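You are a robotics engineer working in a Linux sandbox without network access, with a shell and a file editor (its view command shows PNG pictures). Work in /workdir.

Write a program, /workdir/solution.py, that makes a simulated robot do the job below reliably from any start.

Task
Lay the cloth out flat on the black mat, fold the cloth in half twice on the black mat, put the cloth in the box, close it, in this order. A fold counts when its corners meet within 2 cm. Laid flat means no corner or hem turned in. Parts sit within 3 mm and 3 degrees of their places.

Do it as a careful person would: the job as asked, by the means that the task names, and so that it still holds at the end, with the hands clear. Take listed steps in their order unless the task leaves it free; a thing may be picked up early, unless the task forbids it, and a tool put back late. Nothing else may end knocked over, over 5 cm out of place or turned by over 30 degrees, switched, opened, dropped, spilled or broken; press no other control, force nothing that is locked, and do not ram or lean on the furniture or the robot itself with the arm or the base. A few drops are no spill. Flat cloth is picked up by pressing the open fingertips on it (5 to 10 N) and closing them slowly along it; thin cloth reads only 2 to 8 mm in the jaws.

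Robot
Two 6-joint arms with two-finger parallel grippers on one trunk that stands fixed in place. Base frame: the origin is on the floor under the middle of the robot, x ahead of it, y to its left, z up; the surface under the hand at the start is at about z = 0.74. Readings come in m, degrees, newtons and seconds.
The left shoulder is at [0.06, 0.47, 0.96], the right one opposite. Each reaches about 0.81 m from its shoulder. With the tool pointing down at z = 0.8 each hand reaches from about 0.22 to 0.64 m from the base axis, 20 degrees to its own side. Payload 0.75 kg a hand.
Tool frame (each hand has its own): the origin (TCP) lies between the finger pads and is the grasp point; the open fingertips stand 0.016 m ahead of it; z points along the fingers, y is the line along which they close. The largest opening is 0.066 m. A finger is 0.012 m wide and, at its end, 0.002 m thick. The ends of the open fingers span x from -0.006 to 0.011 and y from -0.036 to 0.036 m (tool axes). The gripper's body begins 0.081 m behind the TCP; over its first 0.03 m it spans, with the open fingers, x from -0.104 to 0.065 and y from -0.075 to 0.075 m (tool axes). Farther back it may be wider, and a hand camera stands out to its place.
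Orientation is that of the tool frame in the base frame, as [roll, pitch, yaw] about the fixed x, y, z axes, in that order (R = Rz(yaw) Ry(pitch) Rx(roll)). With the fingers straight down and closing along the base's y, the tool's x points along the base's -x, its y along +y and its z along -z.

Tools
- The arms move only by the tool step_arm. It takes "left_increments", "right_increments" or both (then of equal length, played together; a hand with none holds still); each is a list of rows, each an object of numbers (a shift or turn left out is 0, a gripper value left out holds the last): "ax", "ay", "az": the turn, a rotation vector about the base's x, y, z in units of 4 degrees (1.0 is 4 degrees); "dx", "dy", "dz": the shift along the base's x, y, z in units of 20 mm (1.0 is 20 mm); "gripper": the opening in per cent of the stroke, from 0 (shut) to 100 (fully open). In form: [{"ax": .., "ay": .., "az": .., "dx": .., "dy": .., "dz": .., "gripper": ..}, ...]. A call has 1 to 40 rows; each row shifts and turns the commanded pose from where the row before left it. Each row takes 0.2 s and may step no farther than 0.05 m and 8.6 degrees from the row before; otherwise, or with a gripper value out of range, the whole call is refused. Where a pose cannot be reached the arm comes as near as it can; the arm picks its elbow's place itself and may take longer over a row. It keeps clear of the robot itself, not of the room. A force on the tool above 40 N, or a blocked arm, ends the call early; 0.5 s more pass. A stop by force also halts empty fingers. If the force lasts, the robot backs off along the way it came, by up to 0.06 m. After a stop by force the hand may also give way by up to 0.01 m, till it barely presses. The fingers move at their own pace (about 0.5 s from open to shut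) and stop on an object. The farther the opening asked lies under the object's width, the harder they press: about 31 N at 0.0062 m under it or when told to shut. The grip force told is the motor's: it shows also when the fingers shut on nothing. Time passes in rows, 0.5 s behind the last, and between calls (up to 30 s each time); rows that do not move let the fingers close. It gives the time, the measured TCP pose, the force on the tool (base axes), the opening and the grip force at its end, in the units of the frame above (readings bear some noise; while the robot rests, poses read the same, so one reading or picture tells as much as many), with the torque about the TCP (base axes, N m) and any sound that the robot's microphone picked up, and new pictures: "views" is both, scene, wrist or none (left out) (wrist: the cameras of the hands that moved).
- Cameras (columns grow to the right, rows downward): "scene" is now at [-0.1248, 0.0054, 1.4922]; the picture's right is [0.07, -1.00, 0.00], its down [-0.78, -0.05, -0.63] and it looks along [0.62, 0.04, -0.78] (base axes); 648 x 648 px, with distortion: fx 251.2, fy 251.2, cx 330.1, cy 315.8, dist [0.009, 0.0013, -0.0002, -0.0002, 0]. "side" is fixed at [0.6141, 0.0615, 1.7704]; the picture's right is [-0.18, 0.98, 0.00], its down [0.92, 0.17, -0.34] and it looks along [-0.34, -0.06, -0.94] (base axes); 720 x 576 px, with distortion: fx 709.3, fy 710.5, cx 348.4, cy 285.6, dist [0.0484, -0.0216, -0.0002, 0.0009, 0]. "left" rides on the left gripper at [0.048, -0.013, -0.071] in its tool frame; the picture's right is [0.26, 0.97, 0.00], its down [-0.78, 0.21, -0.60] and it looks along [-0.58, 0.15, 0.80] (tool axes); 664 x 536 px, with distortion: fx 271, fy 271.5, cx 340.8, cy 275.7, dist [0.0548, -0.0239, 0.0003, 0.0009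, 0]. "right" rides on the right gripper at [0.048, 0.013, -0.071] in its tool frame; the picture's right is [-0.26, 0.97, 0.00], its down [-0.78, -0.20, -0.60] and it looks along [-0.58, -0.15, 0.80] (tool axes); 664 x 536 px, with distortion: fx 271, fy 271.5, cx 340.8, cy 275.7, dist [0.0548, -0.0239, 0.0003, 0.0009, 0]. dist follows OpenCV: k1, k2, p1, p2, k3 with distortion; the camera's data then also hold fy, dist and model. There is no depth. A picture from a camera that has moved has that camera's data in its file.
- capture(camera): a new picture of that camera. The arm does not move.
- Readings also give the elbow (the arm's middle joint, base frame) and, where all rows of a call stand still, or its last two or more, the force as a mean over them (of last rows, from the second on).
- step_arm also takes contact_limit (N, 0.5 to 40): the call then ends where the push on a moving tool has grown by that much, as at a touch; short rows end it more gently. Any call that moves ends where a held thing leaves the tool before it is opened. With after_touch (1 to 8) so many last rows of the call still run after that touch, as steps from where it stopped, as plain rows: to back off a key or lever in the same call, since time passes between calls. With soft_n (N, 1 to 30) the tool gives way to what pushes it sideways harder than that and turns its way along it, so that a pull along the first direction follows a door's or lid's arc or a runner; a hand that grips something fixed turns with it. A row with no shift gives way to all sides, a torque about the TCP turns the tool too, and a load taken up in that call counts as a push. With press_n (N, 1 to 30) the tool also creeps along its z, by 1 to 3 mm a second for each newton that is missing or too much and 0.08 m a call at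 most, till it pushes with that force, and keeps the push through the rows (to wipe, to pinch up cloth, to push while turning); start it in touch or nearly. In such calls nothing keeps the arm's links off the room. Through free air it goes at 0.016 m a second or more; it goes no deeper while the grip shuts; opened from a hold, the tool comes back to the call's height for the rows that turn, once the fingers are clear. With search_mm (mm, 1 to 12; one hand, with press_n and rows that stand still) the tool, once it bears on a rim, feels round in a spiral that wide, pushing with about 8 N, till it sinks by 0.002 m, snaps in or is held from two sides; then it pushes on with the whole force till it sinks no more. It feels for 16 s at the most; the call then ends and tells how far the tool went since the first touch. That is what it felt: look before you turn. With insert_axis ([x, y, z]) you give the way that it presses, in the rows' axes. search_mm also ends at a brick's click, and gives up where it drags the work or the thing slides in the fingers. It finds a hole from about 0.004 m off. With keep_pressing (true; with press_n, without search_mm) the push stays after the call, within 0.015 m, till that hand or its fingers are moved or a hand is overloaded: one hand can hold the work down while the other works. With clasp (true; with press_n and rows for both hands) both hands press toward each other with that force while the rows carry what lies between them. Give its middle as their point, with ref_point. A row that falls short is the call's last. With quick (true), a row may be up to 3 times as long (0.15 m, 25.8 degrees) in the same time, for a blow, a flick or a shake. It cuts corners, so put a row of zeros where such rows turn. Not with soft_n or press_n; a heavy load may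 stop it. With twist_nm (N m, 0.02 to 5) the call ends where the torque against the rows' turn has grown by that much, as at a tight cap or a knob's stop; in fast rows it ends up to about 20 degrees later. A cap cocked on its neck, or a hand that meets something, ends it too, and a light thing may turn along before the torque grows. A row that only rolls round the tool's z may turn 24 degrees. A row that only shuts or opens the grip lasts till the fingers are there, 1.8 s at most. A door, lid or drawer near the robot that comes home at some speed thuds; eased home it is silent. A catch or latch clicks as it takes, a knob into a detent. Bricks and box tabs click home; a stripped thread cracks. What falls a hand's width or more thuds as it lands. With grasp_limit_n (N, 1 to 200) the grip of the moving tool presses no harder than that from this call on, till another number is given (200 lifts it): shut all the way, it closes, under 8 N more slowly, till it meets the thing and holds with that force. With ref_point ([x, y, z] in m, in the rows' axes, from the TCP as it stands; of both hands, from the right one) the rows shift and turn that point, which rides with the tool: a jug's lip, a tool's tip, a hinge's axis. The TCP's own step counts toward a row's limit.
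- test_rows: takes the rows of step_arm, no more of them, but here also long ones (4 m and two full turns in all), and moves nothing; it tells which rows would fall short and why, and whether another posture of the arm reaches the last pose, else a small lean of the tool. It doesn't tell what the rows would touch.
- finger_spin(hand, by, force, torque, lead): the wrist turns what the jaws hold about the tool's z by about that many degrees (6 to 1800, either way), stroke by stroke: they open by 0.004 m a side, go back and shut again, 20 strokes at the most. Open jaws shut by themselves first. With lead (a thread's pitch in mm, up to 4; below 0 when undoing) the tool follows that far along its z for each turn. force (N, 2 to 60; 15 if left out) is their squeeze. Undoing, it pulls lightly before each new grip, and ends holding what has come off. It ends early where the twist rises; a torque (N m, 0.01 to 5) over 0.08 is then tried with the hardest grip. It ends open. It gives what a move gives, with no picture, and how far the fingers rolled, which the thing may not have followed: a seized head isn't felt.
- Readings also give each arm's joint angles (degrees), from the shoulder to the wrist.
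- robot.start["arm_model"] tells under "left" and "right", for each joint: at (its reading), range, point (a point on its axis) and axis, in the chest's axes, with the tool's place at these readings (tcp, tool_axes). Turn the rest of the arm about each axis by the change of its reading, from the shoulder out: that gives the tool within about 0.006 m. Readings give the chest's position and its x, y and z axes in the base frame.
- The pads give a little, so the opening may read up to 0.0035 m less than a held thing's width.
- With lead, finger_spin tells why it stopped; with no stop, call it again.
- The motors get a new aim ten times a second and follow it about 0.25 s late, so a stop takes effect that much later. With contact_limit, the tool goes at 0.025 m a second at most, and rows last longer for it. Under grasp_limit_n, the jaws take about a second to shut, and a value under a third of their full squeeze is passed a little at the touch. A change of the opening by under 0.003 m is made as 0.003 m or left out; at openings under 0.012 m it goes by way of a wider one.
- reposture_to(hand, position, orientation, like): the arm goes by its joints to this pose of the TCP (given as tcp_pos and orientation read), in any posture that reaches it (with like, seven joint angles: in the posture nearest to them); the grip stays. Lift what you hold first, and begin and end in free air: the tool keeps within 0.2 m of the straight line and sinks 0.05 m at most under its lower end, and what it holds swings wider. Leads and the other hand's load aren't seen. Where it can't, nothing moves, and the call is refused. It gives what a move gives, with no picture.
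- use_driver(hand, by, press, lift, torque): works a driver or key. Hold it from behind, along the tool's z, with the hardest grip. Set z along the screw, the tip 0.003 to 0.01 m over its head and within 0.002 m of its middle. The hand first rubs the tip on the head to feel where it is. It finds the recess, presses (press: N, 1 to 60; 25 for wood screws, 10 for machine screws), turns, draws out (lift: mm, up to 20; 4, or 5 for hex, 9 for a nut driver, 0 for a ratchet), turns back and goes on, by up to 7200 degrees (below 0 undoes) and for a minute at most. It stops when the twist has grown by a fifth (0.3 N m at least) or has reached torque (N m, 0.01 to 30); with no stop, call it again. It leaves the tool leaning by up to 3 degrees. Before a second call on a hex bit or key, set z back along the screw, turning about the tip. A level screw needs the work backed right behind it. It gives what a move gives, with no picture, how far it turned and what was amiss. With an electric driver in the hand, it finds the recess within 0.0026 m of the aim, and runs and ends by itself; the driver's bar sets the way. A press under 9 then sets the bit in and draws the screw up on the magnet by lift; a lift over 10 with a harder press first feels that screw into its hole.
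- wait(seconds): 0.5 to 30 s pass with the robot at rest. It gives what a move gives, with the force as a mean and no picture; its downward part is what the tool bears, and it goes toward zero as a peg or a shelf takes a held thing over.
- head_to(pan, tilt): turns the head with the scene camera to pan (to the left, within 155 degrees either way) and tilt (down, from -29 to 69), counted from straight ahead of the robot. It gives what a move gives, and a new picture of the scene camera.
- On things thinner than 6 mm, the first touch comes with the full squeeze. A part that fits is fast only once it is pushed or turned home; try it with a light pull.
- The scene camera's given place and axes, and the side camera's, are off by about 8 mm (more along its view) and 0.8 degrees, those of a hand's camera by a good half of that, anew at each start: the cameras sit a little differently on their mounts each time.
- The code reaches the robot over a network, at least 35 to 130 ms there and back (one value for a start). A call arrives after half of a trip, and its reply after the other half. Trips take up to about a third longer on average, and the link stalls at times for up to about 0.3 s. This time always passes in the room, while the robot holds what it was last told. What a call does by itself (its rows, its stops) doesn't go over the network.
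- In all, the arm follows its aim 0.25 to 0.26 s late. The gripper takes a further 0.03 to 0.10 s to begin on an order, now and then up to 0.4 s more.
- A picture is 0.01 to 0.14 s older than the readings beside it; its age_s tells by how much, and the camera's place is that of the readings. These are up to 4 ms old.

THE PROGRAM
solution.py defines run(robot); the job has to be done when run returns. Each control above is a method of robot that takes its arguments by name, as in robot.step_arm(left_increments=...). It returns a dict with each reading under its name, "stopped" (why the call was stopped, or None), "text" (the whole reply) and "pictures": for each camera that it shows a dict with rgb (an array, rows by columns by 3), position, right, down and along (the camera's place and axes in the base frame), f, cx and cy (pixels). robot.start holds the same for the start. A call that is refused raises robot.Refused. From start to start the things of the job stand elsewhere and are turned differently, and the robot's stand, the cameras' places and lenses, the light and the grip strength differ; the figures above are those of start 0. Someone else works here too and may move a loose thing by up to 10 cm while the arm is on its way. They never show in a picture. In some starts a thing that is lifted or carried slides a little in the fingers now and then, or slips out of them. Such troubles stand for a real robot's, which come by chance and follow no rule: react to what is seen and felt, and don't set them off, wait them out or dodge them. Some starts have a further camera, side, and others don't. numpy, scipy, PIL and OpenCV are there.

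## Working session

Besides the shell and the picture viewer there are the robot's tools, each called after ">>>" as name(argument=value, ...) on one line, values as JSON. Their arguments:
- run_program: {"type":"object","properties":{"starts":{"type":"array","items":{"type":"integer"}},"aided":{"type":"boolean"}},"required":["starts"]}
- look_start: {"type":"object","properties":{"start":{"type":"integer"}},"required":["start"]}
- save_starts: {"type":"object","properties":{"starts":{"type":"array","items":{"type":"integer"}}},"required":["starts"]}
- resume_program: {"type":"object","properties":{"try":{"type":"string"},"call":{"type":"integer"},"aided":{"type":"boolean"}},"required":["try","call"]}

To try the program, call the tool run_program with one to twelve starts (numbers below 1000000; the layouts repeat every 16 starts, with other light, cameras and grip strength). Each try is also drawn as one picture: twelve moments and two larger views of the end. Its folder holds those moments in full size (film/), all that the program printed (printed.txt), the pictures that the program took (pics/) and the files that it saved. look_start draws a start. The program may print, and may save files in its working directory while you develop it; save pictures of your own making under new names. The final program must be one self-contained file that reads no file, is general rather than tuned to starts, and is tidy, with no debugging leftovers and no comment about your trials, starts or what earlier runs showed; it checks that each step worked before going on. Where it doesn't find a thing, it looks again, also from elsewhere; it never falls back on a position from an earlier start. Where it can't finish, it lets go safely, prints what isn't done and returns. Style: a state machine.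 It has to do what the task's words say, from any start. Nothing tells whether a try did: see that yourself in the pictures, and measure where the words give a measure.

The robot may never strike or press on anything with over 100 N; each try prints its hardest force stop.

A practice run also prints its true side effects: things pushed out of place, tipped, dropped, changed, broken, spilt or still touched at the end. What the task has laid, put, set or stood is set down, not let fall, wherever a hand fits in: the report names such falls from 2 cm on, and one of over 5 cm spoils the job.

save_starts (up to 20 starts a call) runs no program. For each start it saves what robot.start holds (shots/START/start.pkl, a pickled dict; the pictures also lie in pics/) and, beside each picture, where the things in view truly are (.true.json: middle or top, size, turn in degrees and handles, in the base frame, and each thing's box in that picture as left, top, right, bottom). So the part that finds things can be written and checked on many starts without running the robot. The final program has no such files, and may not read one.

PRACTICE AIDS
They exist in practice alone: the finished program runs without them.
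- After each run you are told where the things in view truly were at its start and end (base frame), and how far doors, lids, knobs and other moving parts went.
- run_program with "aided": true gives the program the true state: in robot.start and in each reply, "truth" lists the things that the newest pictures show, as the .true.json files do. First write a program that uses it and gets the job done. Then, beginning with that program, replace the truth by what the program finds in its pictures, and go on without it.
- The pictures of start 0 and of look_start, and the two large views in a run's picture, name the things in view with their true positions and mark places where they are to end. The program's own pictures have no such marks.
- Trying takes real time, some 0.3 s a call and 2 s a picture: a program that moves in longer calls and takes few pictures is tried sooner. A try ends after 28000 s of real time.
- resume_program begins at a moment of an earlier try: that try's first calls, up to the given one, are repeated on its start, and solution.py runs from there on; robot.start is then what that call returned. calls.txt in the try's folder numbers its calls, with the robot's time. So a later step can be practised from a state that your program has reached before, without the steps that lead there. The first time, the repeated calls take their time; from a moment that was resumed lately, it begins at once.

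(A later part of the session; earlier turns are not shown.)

```bash
cd /workdir; ls; ls dev src old; wc -l src/*.py dev/*.py; ls runs | tail -5
```

```text
__pycache__
dev
log.txt
old
pics
runs
shots
solution.py
src
start0
view
dev:
_state.py
cal1.py
cal2.py
cal3.py
common.py
cyc.py
devhdr.py
e1.py
e10.py
e11.py
e12.py
e13.py
e14.py
e15.py
e16.py
e17.py
e18.py
e19.py
e2.py
e20.py
e21.py
e22.py
e23.py
e24.py
e25.py
e26.py
e27.py
e3.py
e4.py
e5.py
e6.py
e7.py
e8.py
e9.py
fold.py
fr.py
fr2.py
hdr.py
kin.py
lab.py
lg
lib0.py
mk.sh
mkr.sh
mont.py
obs.py
off.py
sh.py
sh2.py
t.py
t_cal.py
t_col.py
t_handle.py
t_model.py
t_reach.py
u.py
v.py
w.py
x.py
y.py
z.py

old:
h_fold_v2.py
lab_v1.py
src_v1
z1.py

src:
a_head.py
b_arm.py
c_rigid.py
d_room.py
e_sight.py
f_hands.py
h_fold.py
    93 src/a_head.py
   295 src/b_arm.py
   207 src/c_rigid.py
   196 src/d_room.py
    88 src/e_sight.py
   130 src/f_hands.py
   108 src/h_fold.py
     1 dev/_state.py
    46 dev/cal1.py
    40 dev/cal2.py
    21 dev/cal3.py
   195 dev/common.py
    12 dev/cyc.py
     8 dev/devhdr.py
    17 dev/e1.py
    25 dev/e10.py
    23 dev/e11.py
    26 dev/e12.py
   125 dev/e13.py
    34 dev/e14.py
     9 dev/e15.py
     6 dev/e16.py
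     5 dev/e17.py
     7 dev/e18.py
     8 dev/e19.py
    17 dev/e2.py
     8 dev/e20.py
     7 dev/e21.py
     8 dev/e22.py
     5 dev/e23.py
     4 dev/e24.py
     8 dev/e25.py
     7 dev/e26.py
    21 dev/e27.py
    16 dev/e3.py
    14 dev/e4.py
    23 dev/e5.py
    41 dev/e6.py
    31 dev/e7.py
    23 dev/e8.py
    54 dev/e9.py
   129 dev/fold.py
    14 dev/fr.py
    21 dev/fr2.py
     3 dev/hdr.py
    19 dev/kin.py
    70 dev/lab.py
    73 dev/lib0.py
    15 dev/mont.py
    25 dev/obs.py
    13 dev/off.py
     8 dev/sh.py
     7 dev/sh2.py
    50 dev/t.py
    35 dev/t_cal.py
    15 dev/t_col.py
    12 dev/t_handle.py
    37 dev/t_model.py
    16 dev/t_reach.py
    53 dev/u.py
    29 dev/v.py
    33 dev/w.py
    34 dev/x.py
    22 dev/y.py
    91 dev/z.py
  2836 total
041_start7
042_start7
043_start7
044_start7
045_start7
```

```bash
cd /workdir; cat src/a_head.py src/b_arm.py
```

```text
"""Spread a crumpled cloth, fold it twice, put it in its box and close the box."""
import math

import cv2
import numpy as np
from scipy import ndimage
from scipy.optimize import least_squares
from scipy.spatial import ConvexHull
from scipy.spatial.transform import Rotation

SIDES = ("left", "right")
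SIGN = {"left": 1.0, "right": -1.0}
OTHER = {"left": "right", "right": "left"}
NEAREST_HAND = {"box": "left", "lid": "right"}
UP = np.array([0.0, 0.0, 1.0])

TABLE = 0.740                 # height of the mat
TIP = 0.016                   # fingertips ahead of the TCP
STROKE = 0.066                # largest opening of the jaws
BOX_HALF, BOX_HEIGHT = 0.108, 0.060
LID_PLATE = (0.010, 0.014)    # lower and upper face of the lid's plate over its foot
LID_HEIGHT = 0.039            # top of its handle
CLOTH = 0.315                 # side of the cloth


class Trouble(Exception):
    """A step cannot be carried out."""


# ---------------------------------------------------------------- geometry

def rot_x(deg):
    c, s = math.cos(math.radians(deg)), math.sin(math.radians(deg))
    return np.array([[1, 0, 0], [0, c, -s], [0, s, c]])


def rot_y(deg):
    c, s = math.cos(math.radians(deg)), math.sin(math.radians(deg))
    return np.array([[c, 0, s], [0, 1, 0], [-s, 0, c]])


def rot_z(deg):
    c, s = math.cos(math.radians(deg)), math.sin(math.radians(deg))
    return np.array([[c, -s, 0], [s, c, 0], [0, 0, 1]])


def turn(vector):
    """Matrix of a rotation vector in degrees."""
    return cv2.Rodrigues(np.radians(np.asarray(vector, float)))[0]


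def turn_vector(matrix):
    return Rotation.from_matrix(matrix).as_rotvec(degrees=True)


def norm(v):
    return float(np.linalg.norm(v))


def unit(v):
    return np.asarray(v, float) / max(norm(v), 1e-9)


def heading(v):
    return math.degrees(math.atan2(v[1], v[0]))


def direction(deg):
    return np.array([math.cos(math.radians(deg)), math.sin(math.radians(deg))])


def across(v):
    return np.array([-v[1], v[0]])


def wrap(deg, period=360.0):
    return (deg + period / 2) % period - period / 2


def at_height(xy, z):
    return np.array([xy[0], xy[1], z], float)


def hand_axes(closing, lean=0.0):
    """Fingers down, closing along the heading `closing`, leaned about that line."""
    return rot_z(closing - 90.0) @ rot_y(180.0 - lean)


def square(place, half):
    """The four corners of a square at place = (x, y, yaw)."""
    u = direction(place[2]) * half
    return np.array([place[:2] + a * u + b * across(u) for a, b in ((1, 1), (-1, 1), (-1, -1), (1, -1))])


# ---------------------------------------------------------------- arms

class Arm:
    """Kinematics of one arm, with its calibration and the state of its soft joints.

    Joints (degrees): waist, shoulder, elbow, forearm roll, wrist pitch, wrist roll.
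    """
    LOW = np.array([-110.0, -60.0, 6.0, -80.0, 10.0, -165.0])
    HIGH = np.array([110.0, 77.5, 150.0, 80.0, 118.0, 165.0])
    BAND = np.array([0.12, 0.92, 0.42, 0.10, 0.15, 0.12])       # half the dead band of friction
    GIVE = np.array([0.8, 0.25, 0.23, 3.0, 0.9, 3.0])           # degrees per N m

    def __init__(self, side, start):
        model = start["arm_model"][side]
        points = np.array(model["point"])
        self.side = side
        self.shoulder = points[1] + np.array(start["chest position"])
        self.upper = norm(points[3] - points[1])
        self.fore = norm(points[5] - points[3])
        self.hand = norm(model["tcp"] - points[5])
        self.offsets = np.zeros(6)          # true minus read joint angles
        self.shift = np.zeros(3)            # true minus given place of the arm's foot
        self.slack = np.zeros(6)            # where each joint stands in its dead band, -1 to 1
        self.read(start)
        self.rebase()
        picture = start["pictures"][side]
        p, R = self.forward(self.q)
        self.lens = picture
        self.given_mount = (R.T @ (np.array(picture["position"]) - p), R.T @ camera_axes(picture))
        self.mount = self.given_mount

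    def correct(self, errors):
        """Takes joint offsets (degrees), the camera's shift and turn (mm, degrees) and the foot's shift (mm)."""
        position, axes = self.given_mount
        self.offsets = errors[:6]
        self.mount = (position + axes @ errors[6:9] / 1000, axes @ turn(errors[9:12]))
        self.shift = errors[12:15] / 1000

    def frames(self, q):
        a = rot_z(q[0]) @ rot_y(q[1])
        b = a @ rot_y(q[2])
        c = b @ rot_z(q[3])
        R = c @ rot_y(q[4]) @ rot_z(q[5])
        elbow = self.shoulder + a[:, 2] * self.upper
        wrist = elbow + b[:, 2] * self.fore
        axes = np.array([UP, a[:, 1], a[:, 1], b[:, 2], c[:, 1], R[:, 2]])
        points = np.array([self.shoulder, self.shoulder, elbow, wrist, wrist, wrist])
        return wrist + R[:, 2] * self.hand, R, axes, points

    def forward(self, q):
        return self.frames(q)[:2]

    def inverse(self, p, R):
        w = p - R[:, 2] * self.hand - self.shoulder
        cos = (w @ w - self.upper ** 2 - self.fore ** 2) / (2 * self.upper * self.fore)
        elbow = math.acos(min(1.0, max(-1.0, cos)))
        shoulder = math.atan2(math.hypot(w[0], w[1]), w[2]) - math.atan2(
            self.fore * math.sin(elbow), self.upper + self.fore * math.cos(elbow))
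        waist, shoulder, elbow = heading(w), math.degrees(shoulder), math.degrees(elbow)
        W = (rot_z(waist) @ rot_y(shoulder + elbow)).T @ R
        wrist = (math.atan2(W[1, 2], W[0, 2]), math.acos(min(1.0, max(-1.0, W[2, 2]))),
                 math.atan2(W[2, 1], -W[2, 0]))
        return np.r_[waist, shoulder, elbow, np.degrees(wrist)]

    def joints_for(self, p, R):
        """The joint readings at which the tool truly has this pose."""
        return self.inverse(p - self.shift, R) - self.offsets

    def pose_at(self, q):
        """The true pose of the tool at these joint readings."""
        p, R = self.forward(q + self.offsets)
        return p + self.shift, R

    def margin(self, p, R):
        """Degrees left to the nearest joint limit; below zero where the pose is out of reach."""
        q = self.joints_for(p, R)
        return float(min((q - self.LOW).min(), (self.HIGH - q).min()))

    @staticmethod
    def sag(q):
        a, b, c = np.sin(np.radians([q[1], q[1] + q[2], q[1] + q[2] + q[4]]))
        return np.array([0.0, 0.85 * a + 0.95 * b, 0.28 * b, 0.0, 0.2 * c, 0.0])

    def read(self, reply):
        R = Rotation.from_euler("xyz", reply[self.side + "_orientation"], degrees=True).as_matrix()
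        self.q = self.inverse(np.array(reply[self.side + "_tcp_pos"]), R)
        self.p, self.R = self.pose_at(self.q)
        self.opening = reply[self.side + "_opening"]
        self.force = np.array(reply.get(self.side + "_mean force", reply[self.side + "_wrist_force"]))

    def rebase(self):
        """In free air, the motors' aim follows from where the arm has come to rest."""
        self.goal = self.q.copy()
        self.aim = self.q - self.sag(self.q) + self.BAND * self.slack

    def rows(self, path):
        """Rows for step_arm along (joints, opening, push) steps, made good for sag and friction."""
        rows = []
        p0, R0 = self.forward(self.aim)
        for q, opening, push in path:
            bend = np.zeros(6)
            if push:
                p, _, axes, points = self.frames(q)
                bend = self.GIVE * np.einsum("ij,ij->i", np.cross(points - p, UP * push), axes)
            moving = np.abs(q - self.goal) > 0.04
            self.slack = np.where(moving, np.sign(q - self.goal), self.slack)
            self.goal = np.where(moving, q, self.goal)
            self.aim = q - self.sag(q) + self.BAND * self.slack + bend
            p1, R1 = self.forward(self.aim)
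            shift, twist = (p1 - p0) / 0.02, turn_vector(R1 @ R0.T) / 4.0
            shift *= min(1.0, 2.45 / max(norm(shift), 1e-9))
            twist *= min(1.0, 2.1 / max(norm(twist), 1e-9))
            p0, R0 = p0 + shift * 0.02, turn(twist * 4.0) @ R0
            row = dict(zip(("dx", "dy", "dz", "ax", "ay", "az"), map(float, np.r_[shift, twist].round(6))))
            if opening is not None:
                row["gripper"] = float(np.clip(100.0 * opening / STROKE, 0.0, 100.0))
            rows.append(row)
        self.aim = self.inverse(p0, R0)
        return rows

    def camera_pose(self, q):
        p, R = self.pose_at(q)
        return p + R @ self.mount[0], R @ self.mount[1]


# ---------------------------------------------------------------- cameras

def camera_axes(picture):
    u, _, v = np.linalg.svd(np.array([picture["right"], picture["down"], picture["along"]], float).T)
    return u @ v


class View:
    """A picture with the pose of its camera."""

    def __init__(self, name, picture, q=None, opening=None):
        self.name, self.q, self.opening = name, q, opening
        self.rgb = np.asarray(picture["rgb"])
        self.given_pose = np.array(picture["position"], float), camera_axes(picture)
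        self.C, self.R = self.given_pose
        self.f = picture["f"]
        self.K = np.array([[self.f, 0, picture["cx"]], [0, picture.get("fy", self.f), picture["cy"]], [0, 0, 1.0]])
        self.dist = np.array(picture.get("dist", np.zeros(5)), float)
        self.free = np.ones(self.rgb.shape[:2], bool)       # pixels that no finger covers

    def project(self, points):
        c = (np.asarray(points, float).reshape(-1, 3) - self.C) @ self.R
        x = c[:, :2] / np.maximum(c[:, 2:], 1e-3)
        r2 = np.minimum((x * x).sum(1, keepdims=True), 2.6)
        k1, k2, p1, p2, k3 = self.dist
        xy = x[:, :1] * x[:, 1:]
        tangential = np.hstack([2 * p1 * xy + p2 * (r2 + 2 * x[:, :1] ** 2), 2 * p2 * xy + p1 * (r2 + 2 * x[:, 1:] ** 2)])
        x = x * (1 + r2 * (k1 + r2 * (k2 + r2 * k3))) + np.where(r2 < 2.6, tangential, 0.0)
        return x * [self.K[0, 0], self.K[1, 1]] + self.K[:2, 2]

    def normalised(self, pixels):
        return cv2.undistortPoints(np.asarray(pixels, float).reshape(-1, 1, 2), self.K, self.dist).reshape(-1, 2)

    def rays(self, pixels):
        x = self.normalised(pixels)
        return np.c_[x, np.ones(len(x))] @ self.R.T

    def on_plane(self, pixels, z):
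        d = self.rays(pixels)
        return self.C + d * (z - self.C[2]) / np.minimum(d[:, 2:], -1e-3)

    def region(self, points):
        """Mask of the convex hull of these points in space."""
        mask = np.zeros(self.rgb.shape[:2], np.uint8)
        hull = cv2.convexHull(np.clip(self.project(points), -4000, 4000).astype(np.int32))
        return cv2.fillConvexPoly(mask, hull, 1) > 0


def finger_points(opening, side):
    """Points in the tool frame whose hull holds one finger (side is 1 or -1)."""
    levels = ((0.017, -0.005, 0.008, 0.004), (-0.032, -0.015, 0.018, 0.037), (-0.06, -0.025, 0.014, 0.038))
    return np.array([[x, side * (opening / 2 + y), z] for z, x0, x1, wide in levels
                     for x in (x0, x1) for y in (-0.003, wide)])


# ---------------------------------------------------------------- the robot

class Rig:
    """Moves the arms in true base coordinates and takes calibrated pictures."""

    def __init__(self, robot):
        self.robot = robot
        self.arms = {side: Arm(side, robot.start) for side in SIDES}
        self.scene_error = np.zeros(6)
        self.reply = robot.start
        self.stopped = None

    def take(self, reply):
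        self.reply = reply
        for arm in self.arms.values():
            arm.read(reply)

    def play(self, paths, contact=False, **options):
        """Runs equally long paths of (joints, opening, push); False if the robot stopped early."""
        length = len(next(iter(paths.values())))
        for first in range(0, length, 40):
            rows = {side + "_increments": self.arms[side].rows(path[first:first + 40]) for side, path in paths.items()}
            self.take(self.robot.step_arm(**rows, **options))
            self.stopped = self.reply["stopped"]
            if self.stopped:
                log('   STOP t=%.0f' % self.reply['time'], self.stopped[:150])  #dev
                break
        for side in paths:
            arm = self.arms[side]
            if self.stopped:
                arm.goal, arm.aim = arm.q.copy(), arm.q.copy()
            elif not contact:
                arm.rebase()
        return not self.stopped

    def follow(self, routes, opening=None, step=0.025, twist=6.0, rest=1, **options):
        """Straight lines through the poses (p, R) of each hand's route, the hands in step."""
        starts = {side: self.arms[side].pose_at(self.arms[side].goal) for side in routes}
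        paths = {side: [] for side in routes}
        for leg in range(len(next(iter(routes.values())))):
            moves = {side: (route[leg][0] - starts[side][0], turn_vector(route[leg][1] @ starts[side][1].T))
                     for side, route in routes.items()}
            count = max(1, math.ceil(max(max(norm(d) / step, norm(w) / twist) for d, w in moves.values())))
            for side, (d, w) in moves.items():
                p, R = starts[side]
                paths[side] += [(self.arms[side].joints_for(p + d * t, turn(w * t) @ R), opening, 0.0)
                                for t in np.arange(1, count + 1) / count]
                starts[side] = routes[side][leg]
        return self.play({side: path + path[-1:] * rest for side, path in paths.items()}, **options)

    def go(self, poses, **options):
        return self.follow({side: [pose] for side, pose in poses.items()}, **options)

    def settle(self, poses, within=0.0012, tries=3, **options):
        """Goes to these poses and corrects what is left."""
        for _ in range(tries):
            if not self.go(poses, **options):
                return False
            if all(norm(self.arms[side].p - p) < within for side, (p, _) in poses.items()):
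                break
        return True

    def swing(self, poses, opening=None, rest=1):
        """Moves through free air by the joints."""
        goals = {side: self.arms[side].joints_for(*pose) for side, pose in poses.items()}
        count = 1
        for side, q in goals.items():
            arm = self.arms[side]
            way = [arm.forward(arm.goal + (q - arm.goal) * t) for t in np.linspace(0, 1, 9)]
            for (p0, R0), (p1, R1) in zip(way, way[1:]):
                count = max(count, math.ceil(8 * max(norm(p1 - p0) / 0.04, norm(turn_vector(R1 @ R0.T)) / 7.8)))
        steps = np.r_[np.arange(1, count + 1) / count, np.ones(rest)]
        return self.play({side: [(self.arms[side].goal + (q - self.arms[side].goal) * t, opening, 0.0) for t in steps]
                          for side, q in goals.items()})

    def parked(self, side):
        arm = self.arms[side]
        return arm.shoulder + [0.25, -0.05 * SIGN[side], 0.06], hand_axes(90.0 - 11.0 * SIGN[side])

    def park(self, sides=SIDES, opening=None):
        self.swing({side: self.parked(side) for side in sides}, opening)

    def look(self, name):
        picture = self.robot.capture(camera=name)["pictures"][name]
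        arm = self.arms.get(name)
        return self.place_view(View(name, picture, arm.q.copy(), arm.opening) if arm else View(name, picture))

    def pose_of(self, view):
        if view.name in self.arms:
            return self.arms[view.name].camera_pose(view.q)
        return view.given_pose[0] + self.scene_error[:3] / 1000, turn(self.scene_error[3:]) @ view.given_pose[1]

    def place_view(self, view):
        """Gives the view its calibrated pose and masks the fingers in it."""
        view.C, view.R = self.pose_of(view)
        if view.name in self.arms:
            arm = self.arms[view.name]
            p, R = arm.pose_at(view.q)
            covered = np.zeros_like(view.free)
            for finger in (1, -1):
                covered |= view.region(p + finger_points(view.opening, finger) @ R.T)
            view.free = ~ndimage.binary_dilation(np.maximum.accumulate(covered, axis=0), iterations=5)
        return view

    def viewpoint(self, side, target, distance, lean, roll, row=115):
        """Tool pose from which the hand's camera sees the target above the fingers."""
        arm = self.arms[side]
        ray = arm.mount[1] @ unit([0.0, (row - arm.lens["cy"]) / arm.lens["f"], 1.0])
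        p = np.asarray(target, float)
        for _ in range(4):
            R = rot_z(heading(p - arm.shoulder)) @ rot_y(180.0 - lean) @ rot_z(roll)
            p = target - R @ (ray * distance + arm.mount[0])
        return p, R
```

```bash
cd /workdir; cat src/d_room.py src/e_sight.py src/f_hands.py
```

```text
# ---------------------------------------------------------------- room for the hands

def hand_outline():
    """Points on the gripper's rail, motor, camera and wrist, in the tool frame."""
    parts = (((-0.030, 0.028), np.linspace(-0.076, 0.076, 9), (-0.066, -0.105)),
             (np.linspace(-0.108, -0.03, 5), (-0.026, 0.026), (-0.092, -0.14)),
             ((0.035, 0.064), (-0.026, 0.0, 0.026), (-0.060,)),
             ((-0.035, 0.035), (-0.035, 0.035), (-0.16, -0.22)))
    return np.array([(x, y, z) for xs, ys, zs in parts for x in xs for y in ys for z in zs])


HAND_BALLS = np.array([(0.0, y, -0.085, 0.033) for y in (-0.05, -0.025, 0.0, 0.025, 0.05)]
                      + [(x, 0.0, -0.118, 0.033) for x in (-0.08, -0.05)] + [(0.045, 0.0, -0.076, 0.024)]
                      + [(0.0, 0.0, z, 0.036) for z in (-0.13, -0.165, -0.2)]
                      + [(0.0, y, z, r) for y in (-0.024, 0.024) for z, r in ((-0.045, 0.030), (-0.005, 0.021))])


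class Room:
    """What stands round the cloth, and hand poses that keep clear of it."""
    HAND = hand_outline()
    FIXTURES = (((-0.33, 0.0, 0.0), (0.5, 2.0), 0.835),      # the robot's own stand
                ((1.32, 0.0, 0.0), (0.5, 2.0), 2.0),         # the wall behind the table
                ((0.5, 1.10, 0.0), (2.0, 0.5), 2.0),         # the wall at its left
                ((0.85, 0.55, 0.0), (0.21, 0.22), 0.89))     # what is stored in their corner

    def __init__(self, rig):
        self.rig = rig
        self.places = {}

    def obstacles(self, without=()):
        solids = list(self.FIXTURES)
        if "box" in self.places and "box" not in without:
            solids.append((self.places["box"], (BOX_HALF, BOX_HALF), TABLE + BOX_HEIGHT))
        if "lid" in self.places and "lid" not in without:
            solids.append((self.places["lid"], (BOX_HALF, BOX_HALF), TABLE + LID_PLATE[1]))
            solids.append((self.places["lid"], (0.03, 0.009), TABLE + LID_HEIGHT))
        return solids

    def gaps(self, points, without=()):
        """Distance of each point from the nearest obstacle; below zero inside it."""
        gaps = []
        for place, half, top in self.obstacles(without):
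            u = direction(place[2])
            d = points[:, :2] - np.asarray(place[:2])
            out = np.c_[np.abs(d @ u) - half[0], np.abs(d @ across(u)) - half[1], points[:, 2] - top]
            gaps.append(np.linalg.norm(np.maximum(out, 0), axis=1) + np.minimum(out.max(1), 0))
        return np.min(gaps, axis=0)

    def floor_gaps(self, points, without=()):
        """The same for points (x, y) on the mat."""
        points = np.asarray(points, float).reshape(-1, 2)
        return self.gaps(np.c_[points, np.full(len(points), TABLE - 1.0)], without)

    def clearance(self, p, R, opening=0.0, without=()):
        body = p + self.HAND @ R.T
        fingers = p + np.vstack([finger_points(opening, 1), finger_points(opening, -1)]) @ R.T
        return min(self.gaps(np.vstack([body, fingers]), without).min(), body[:, 2].min() - TABLE)

    def pose(self, side, tip, closing, opening=0.0, level=True, without=(), least=0.0):
        """The most upright pose with the fingertips at `tip`, or None.

        With `level` the hand leans only about its closing line, so that both fingers meet the mat.
        """
        arm = self.rig.arms[side]
        outward = unit((tip - arm.shoulder)[:2])
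        for lean in np.arange(least, 46.0 if level else 76.0, 3.0):
            if level:
                choices = [hand_axes(closing, lean * s) for s in (1, -1)]
                choices.sort(key=lambda R: -R[:2, 2] @ outward)
            else:
                choices = [turn(at_height(-across(outward) * lean, 0.0)) @ hand_axes(closing)]
            for R in choices:
                p = tip - R @ [0.002, 0.0, TIP] + UP * 0.008 * math.sin(math.radians(lean))
                if arm.margin(p, R) > 2.5 and self.clearance(p, R, opening, without) > 0.006:
                    return p, R
        return None

    def balls(self, side, pose):
        """Balls (x, y, z, radius) that hold the hand and the forearm."""
        arm = self.rig.arms[side]
        joints = arm.frames(arm.inverse(*pose))[3]
        forearm = np.c_[np.linspace(joints[2], joints[3], 7), np.full(7, 0.042)]
        return np.vstack([np.c_[pose[0] + HAND_BALLS[:, :3] @ pose[1].T, HAND_BALLS[:, 3]], forearm])

    def spaces(self, lefts, rights):
        """Distance between the two arms for every pair of these poses."""
        a = np.array([self.balls("left", pose) for pose in lefts])[:, None, :, None]
        b = np.array([self.balls("right", pose) for pose in rights])[None, :, None, :]
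        return (np.linalg.norm(a[..., :3] - b[..., :3], axis=-1) - a[..., 3] - b[..., 3]).min((2, 3))

    def apart(self, poses):
        return float(self.spaces([poses["left"]], [poses["right"]])[0, 0])

    def grip(self, side, point, inward, opening, bite=None, layers=1, beside=None, leeway=0):
        """The easiest Grip closing along `inward`, or None.

        Without `bite` it is a flat pinch centred on the point; with it, the point is on the cloth's
        edge and the inner finger stands that far inside.
        """
        best = None
        for off in sorted(range(-leeway, leeway + 1, 15), key=abs):
            line = direction(heading(inward) + off)
            middle = point + line * (bite - opening / 2) if bite else point
            for flip in (0.0, 180.0):
                closing = self.natural(side, middle, heading(line))
                closing -= math.copysign(flip, closing - self.natural(side, middle, None))
                if best and 0.4 * abs(off) + flip / 18 >= best.cost:
                    continue
                pose = self.pose(side, at_height(middle, TABLE), closing, opening)
                if pose is None:
                    continue
                grip = Grip(side, pose, closing, opening, line if bite else None, layers)
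                grip.cost = lean_of(pose) + 0.4 * abs(off) + flip / 18
                ends = (grip.at(opening), grip.at(0.0))
                if min(self.rig.arms[side].margin(*end) for end in ends) < 0.0 or self.clearance(*ends[1]) < 0.0:
                    continue
                if beside and min(self.apart({side: end, OTHER[side]: beside}) for end in ends) < 0.015:
                    continue
                if best is None or grip.cost < best.cost:
                    best = grip
        return best

    def leanings(self, side, tip, axes, without=()):
        """(lean, pose) for each reachable way to lean these tool axes with the fingertips at `tip`."""
        found = []
        for lean in (0, 6, 12, 20, 30, 42, 55):
            for towards in range(0, 360, 30) if lean else (0,):
                pose = with_tip(tip, leaned(axes, direction(towards), lean))
                if self.rig.arms[side].margin(*pose) > 2.5 and self.clearance(*pose, without=without) > 0.006:
                    found.append((lean, pose))
        return found

    def pair(self, tips, axes, last, steady):
        """Poses of two hands close together; the `steady` one keeps its tool axes if it can."""
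        options = {side: [(lean * (4.0 if side == steady else 1.0) + 0.5 * norm(turn_vector(pose[1] @ last[side][1].T)), pose)
                          for lean, pose in self.leanings(side, tips[side], axes[side])] for side in SIDES}
        if all(options.values()):
            (left_costs, lefts), (right_costs, rights) = (zip(*options[side]) for side in SIDES)
            costs = np.where(self.spaces(lefts, rights) > 0.018, np.add.outer(left_costs, right_costs), np.inf)
            a, b = np.unravel_index(costs.argmin(), costs.shape)
            if np.isfinite(costs[a, b]):
                return {"left": lefts[a], "right": rights[b]}
        raise Trouble("the hands have no room beside each other")

    def natural(self, side, point, closing):
        """Of the two headings along a closing line, the one that turns the wrist less."""
        ahead = heading(np.asarray(point)[:2] - self.rig.arms[side].shoulder[:2]) + 90.0
        return ahead if closing is None else ahead + wrap(closing - ahead, 180.0)


def lean_of(pose):
    return math.degrees(math.acos(min(1.0, -pose[1][2, 2])))


def raised(pose, height):
    return pose[0] + UP * height, pose[1]


def tip_of(pose):
    return pose[0] + pose[1] @ [0.002, 0.0, TIP]



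def with_tip(tip, R):
    return tip - R @ [0.002, 0.0, TIP], R


def leaned(R, towards, degrees):
    """Tool axes turned so that the fingers point more to the given side."""
    return turn(at_height(-across(towards) * degrees, 0.0)) @ R


def tilted(pose, towards, rise, opening):
    """The pose with the finger on the given side higher than the other by `rise`."""
    sine = min(0.2, rise / (opening + 0.002))
    return with_tip(tip_of(pose) + UP * sine * (opening + 0.002) / 2, leaned(pose[1], towards, math.degrees(math.asin(sine))))


class Grip:
    """One hand's way of taking the cloth.

    A flat pinch has both fingers on the cloth and takes its top layer. A gather rests one finger
    on the cloth and sweeps the other along the mat against the edge, which takes all the layers.
    """

    def __init__(self, side, pose, closing, opening, inward, layers):
        self.side, self.pose, self.closing, self.opening = side, pose, closing, opening
        self.inward, self.layers, self.cost = inward, layers, 0.0

    def at(self, opening):
        """The pose of the hand when the jaws have closed to this opening."""
        if self.inward is None:
            return self.pose
        moved = self.pose[0] + at_height(self.inward * (self.opening - opening) / 2, 0.0), self.pose[1]
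        return tilted(moved, self.inward, 0.001 + 0.0012 * self.layers, opening)

# ---------------------------------------------------------------- the cloth in pictures

def yellowness(view):
    """Above zero on the cloth, below zero elsewhere."""
    if not hasattr(view, "yellow"):
        red, green, blue = cv2.GaussianBlur(balanced(view), (0, 0), 0.7).transpose(2, 0, 1)
        strength = red - blue - 0.25 * red - 0.28
        hue = 8.0 * (green - blue - 0.6 * (red - blue))
        view.yellow = np.clip(np.minimum(strength, hue), -0.5, 0.5)
    return view.yellow


class Outline:
    """The cloth's outline on the mat: what every view that sees a spot takes for cloth."""
    CELL = 0.002
    ORIGIN = np.array([0.14, -0.64])
    SHAPE = (360, 630)

    def __init__(self, views, height=0.002):
        cells = np.indices(self.SHAPE).reshape(2, -1).T
        points = np.c_[self.ORIGIN + cells * self.CELL, np.full(len(cells), TABLE + height)]
        score = np.full(len(cells), np.inf)
        for view in views:
            values, seen = sample(view, yellowness(view), points)
            score = np.where(seen, np.minimum(score, values), score)
        self.seen = np.isfinite(score).reshape(self.SHAPE)
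        mask = ndimage.binary_closing(self.seen & (score.reshape(self.SHAPE) > 0), iterations=1)
        labels, count = ndimage.label(mask)
        self.mask = ndimage.binary_fill_holes(labels == 1 + np.argmax(np.bincount(labels.ravel(), minlength=2)[1:]))
        self.area = float(self.mask.sum()) * self.CELL ** 2
        self.points = self.ORIGIN + np.argwhere(self.mask) * self.CELL
        self.middle = self.points.mean(0) if self.area else None
        self.rim = self.trace_rim() if self.area else None

    def trace_rim(self):
        """The outline as points one cell apart, counter-clockwise."""
        rim = max(cv2.findContours(self.mask.astype(np.uint8), cv2.RETR_EXTERNAL, cv2.CHAIN_APPROX_NONE)[0], key=len)
        rim = ndimage.gaussian_filter1d(self.ORIGIN + rim[:, 0, ::-1] * self.CELL, 1.0, axis=0, mode="wrap")
        closed = np.vstack([rim, rim[:1]])
        way = np.r_[0, np.cumsum(np.linalg.norm(np.diff(closed, axis=0), axis=1))]
        steps = np.arange(0, max(way[-1], self.CELL), self.CELL)
        rim = np.c_[np.interp(steps, way, closed[:, 0]), np.interp(steps, way, closed[:, 1])]
        return rim if (rim[:, 0] * np.roll(rim[:, 1], -1) - rim[:, 1] * np.roll(rim[:, 0], -1)).sum() > 0 else rim[::-1]

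    def angles(self, span):
        """The inner angle at each rim point between the points `span` before and behind it."""
        k = round(span / self.CELL)
        ahead, back = np.roll(self.rim, -k, axis=0) - self.rim, np.roll(self.rim, k, axis=0) - self.rim
        start = np.degrees(np.arctan2(ahead[:, 1], ahead[:, 0]))
        angle = (np.degrees(np.arctan2(back[:, 1], back[:, 0])) - start) % 360
        return angle, start + angle / 2

    def tips(self):
        """Places where the outline sticks out, each with how little it looks like a free corner."""
        (fine, _), (middle, inward), (wide, _) = self.angles(0.010), self.angles(0.026), self.angles(0.046)
        sharp = 0.6 * fine + 0.4 * middle
        found = []
        for i in np.flatnonzero((sharp == ndimage.minimum_filter1d(sharp, 25, mode="wrap")) & (middle < 150)):
            bow = 0.0
            for way in (1, -1):
                side = self.rim[(i + way * np.arange(2, 24)) % len(self.rim)]
                bow += np.abs((side - side[0]) @ across(unit(side[-1] - side[0]))).max()
            doubt = abs(middle[i] - 88) / 25 + abs(wide[i] - 85) / 30 + max(0.0, fine[i] - 105) / 15 + bow / 0.008
            found.append(Tip(i, self.rim[i], -direction(inward[i]), doubt))
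        return sorted(found, key=lambda tip: tip.doubt)

    def corners(self):
        """Where the lines of the four edges meet: near left, near right, far right, far left."""
        corners = cv2.boxPoints(cv2.minAreaRect(self.points.astype(np.float32))).astype(float)
        for reach in (0.03, 0.012, 0.006):
            lines = []
            for a, b in zip(corners, np.roll(corners, -1, axis=0)):
                u = unit(b - a)
                share = (self.rim - a) @ u / max(norm(b - a), 1e-6)
                edge = self.rim[(np.abs(share - 0.5) < 0.35) & (np.abs((self.rim - a) @ across(u)) < reach)]
                line = cv2.fitLine(edge.astype(np.float32), cv2.DIST_HUBER, 0.002, 1e-4, 1e-4).ravel() if len(edge) > 5 else np.r_[u, a]
                lines.append(line.astype(float) if abs(line[:2] @ u) > 0.9 else np.r_[u, a])
            corners = np.array([a[2:] + a[:2] * np.linalg.lstsq(np.c_[a[:2], -b[:2]], b[2:] - a[2:], rcond=None)[0][0]
                                for a, b in zip(np.roll(lines, 1, axis=0), lines)])
        if across(corners[1] - corners[0]) @ (corners[2] - corners[1]) < 0:
            corners = corners[::-1]
        return np.roll(corners, -int(np.argmin((corners + np.roll(corners, -1, axis=0))[:, 0])), axis=0)


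class Tip:
    def __init__(self, index, point, outward, doubt):
        self.index, self.point, self.outward, self.doubt = index, point, outward, doubt


# ---------------------------------------------------------------- handling cloth

class Hands:
    """Pinches, carries, stretches and lays cloth."""
    PRESS = 9.0               # newtons on the mat during a pinch
    HELD = 0.0009             # least opening with cloth in the jaws

    def __init__(self, rig, room):
        self.rig, self.room, self.arms = rig, room, rig.arms
        self.closing = {}

    def pose(self, side):
        return self.arms[side].p.copy(), self.arms[side].R.copy()

    def tip(self, side):
        return tip_of(self.pose(side))

    def holds(self, side):
        return self.HELD < self.arms[side].opening < 0.02

    def span(self):
        return norm(self.tip("left") - self.tip("right"))

    def touch_down(self, poses, force=PRESS, settle=True):
        """Sets the fingertips on what lies under them and presses."""
        if settle:
            self.rig.settle({side: raised(pose, 0.014) for side, pose in poses.items()}, within=0.0015, tries=2)
            self.rig.go({side: raised(pose, 0.002) for side, pose in poses.items()}, step=0.005, contact=True)
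        for _ in range(5):
            heights = {side: self.arms[side].p[2] for side in poses}
            for side, (p, R) in poses.items():
                self.arms[side].goal = self.arms[side].q.copy()
            self.rig.play({side: [(self.arms[side].goal, None, force)] * 2 for side in poses}, contact=True)
            if max(heights[side] - self.arms[side].p[2] for side in poses) < 0.0012:
                break

    def rub(self, paths, force=PRESS):
        """Follows paths of (pose, opening) pressed on the mat; what the hands lag is added to their aim."""
        extra = {side: UP * (self.arms[side].p[2] - path[0][0][0][2]) for side, path in paths.items()}
        length = len(next(iter(paths.values())))
        for first in range(1, length + 4, 4):
            parts = {side: path[first:first + 4] or path[-1:] * 2 for side, path in paths.items()}
            rows = {side: [(self.arms[side].joints_for(p + extra[side], R), opening, force) for (p, R), opening in part]
                    for side, part in parts.items()}
            for _ in range(4):
                if self.rig.play(rows, contact=True):
                    break
                rows = {side: part[-1:] * 2 for side, part in rows.items()}
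            for side, part in parts.items():
                lag = extra[side][:2] + (part[-1][0][0] - self.arms[side].p)[:2]
                extra[side][:2] = lag * min(1.0, 0.02 / max(norm(lag), 1e-9))
            log('    rub', {k: ((p[-1][0][0] - self.arms[k].p) * 1000).round(1).tolist() + [self.arms[k].opening, round(self.arms[k].force[2])] for k, p in parts.items()})  #dev

    def approach(self, grips):
        self.rig.swing({grip.side: raised(grip.at(grip.opening), 0.10) for grip in grips}, max(grip.opening for grip in grips), rest=0)

    def pinch(self, grips, lift=0.03):
        """Takes the cloth with these grips and lifts it a little; True if every hand holds."""
        self.closing.update({grip.side: grip.closing for grip in grips})
        self.approach(grips)
        self.rig.play({grip.side: [(self.arms[grip.side].goal, grip.opening, 0.0)] for grip in grips})
        self.touch_down({grip.side: grip.at(grip.opening) for grip in grips})
        self.rub({grip.side: [(grip.at(opening), opening) for opening in np.linspace(grip.opening, 0.0, 9)] for grip in grips})
        self.keep_going({grip.side: [raised(grip.at(0.0), lift)] for grip in grips}, step=0.01)
        log('  PINCH', {g.side: (self.arms[g.side].opening, round(lean_of(g.pose))) for g in grips})  #dev
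        return all(self.holds(grip.side) for grip in grips)

    def keep_going(self, routes, **options):
        """Follows the routes, and takes them up again where a stop was only cloth shifting."""
        for _ in range(4):
            if self.rig.follow(routes, **options) or "left the tool" not in self.rig.stopped:
                break
            log('   stop', self.rig.stopped[:60], [self.arms[k].opening for k in routes])  #dev
            side = next(iter(routes))
            ends = np.array([pose[0] for pose in routes[side]])
            k = int(np.linalg.norm(ends - self.arms[side].p, axis=1).argmin())
            if k + 1 < len(ends) and (self.arms[side].p - ends[k]) @ (ends[k + 1] - ends[k]) > 0:
                k += 1
            routes = {side: route[k:] for side, route in routes.items()}

    def carrying(self, side, point, without=()):
        """The pose in which this hand holds its cloth at a point, or None."""
        closing = self.closing[side]
        ahead = self.room.natural(side, point, None)
        for back in (0, 20, 40, 60, 90):
            pose = self.room.pose(side, np.asarray(point, float), closing - math.copysign(back, closing - ahead),
                                  level=False, without=without)
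            if pose:
                return pose
        return None

    def carry(self, routes, step=0.022, without=(), **options):
        """Takes the fingertips along routes = {side: points}."""
        poses = {side: [self.carrying(side, point, without) for point in points] for side, points in routes.items()}
        if any(pose is None for route in poses.values() for pose in route):
            raise Trouble("the cloth's way is out of reach")
        self.keep_going(poses, step=step, **options)

    def abreast(self, y, span, way, **options):
        """Carries an edge of the cloth, square to the robot, through the points (x, z) of the way."""
        self.carry({side: [(x, y + SIGN[side] * span / 2, z) for x, z in way] for side in SIDES}, **options)

    def square_up(self):
        """Notes that the held edge is to be turned square to the robot."""
        twist = wrap(90.0 - heading(self.tip("left") - self.tip("right")))
        for side in SIDES:
            self.closing[side] += twist

    def stretch(self, limit):
        """Moves the hands apart until the cloth holds them back; returns their distance."""
        poses = {side: self.arms[side].pose_at(self.arms[side].goal) for side in SIDES}
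        along = unit(poses["left"][0] - poses["right"][0])
        lags, pulled = [], 0.0
        while self.span() < limit and pulled < 0.3 and all(map(self.holds, SIDES)):
            pulled += 0.016
            self.rig.go({side: (p + along * SIGN[side] * pulled / 2, R) for side, (p, R) in poses.items()}, contact=True)
            lags.append(pulled - self.span())
            if self.rig.stopped or lags[-1] - min(lags) > 0.008:
                break
        return self.span()

    def let_go(self, sides, opening=0.04):
        self.rig.play({side: [(self.arms[side].goal, opening * t, 0.0) for t in (0.3, 0.6, 1, 1)] for side in sides})
        self.lift_off(sides)

    def lift_off(self, sides):
        routes = {side: [raised(self.pose(side), 0.03), raised(self.pose(side), 0.11)] for side in sides}
        self.keep_going(routes, step=0.02, rest=0)
```

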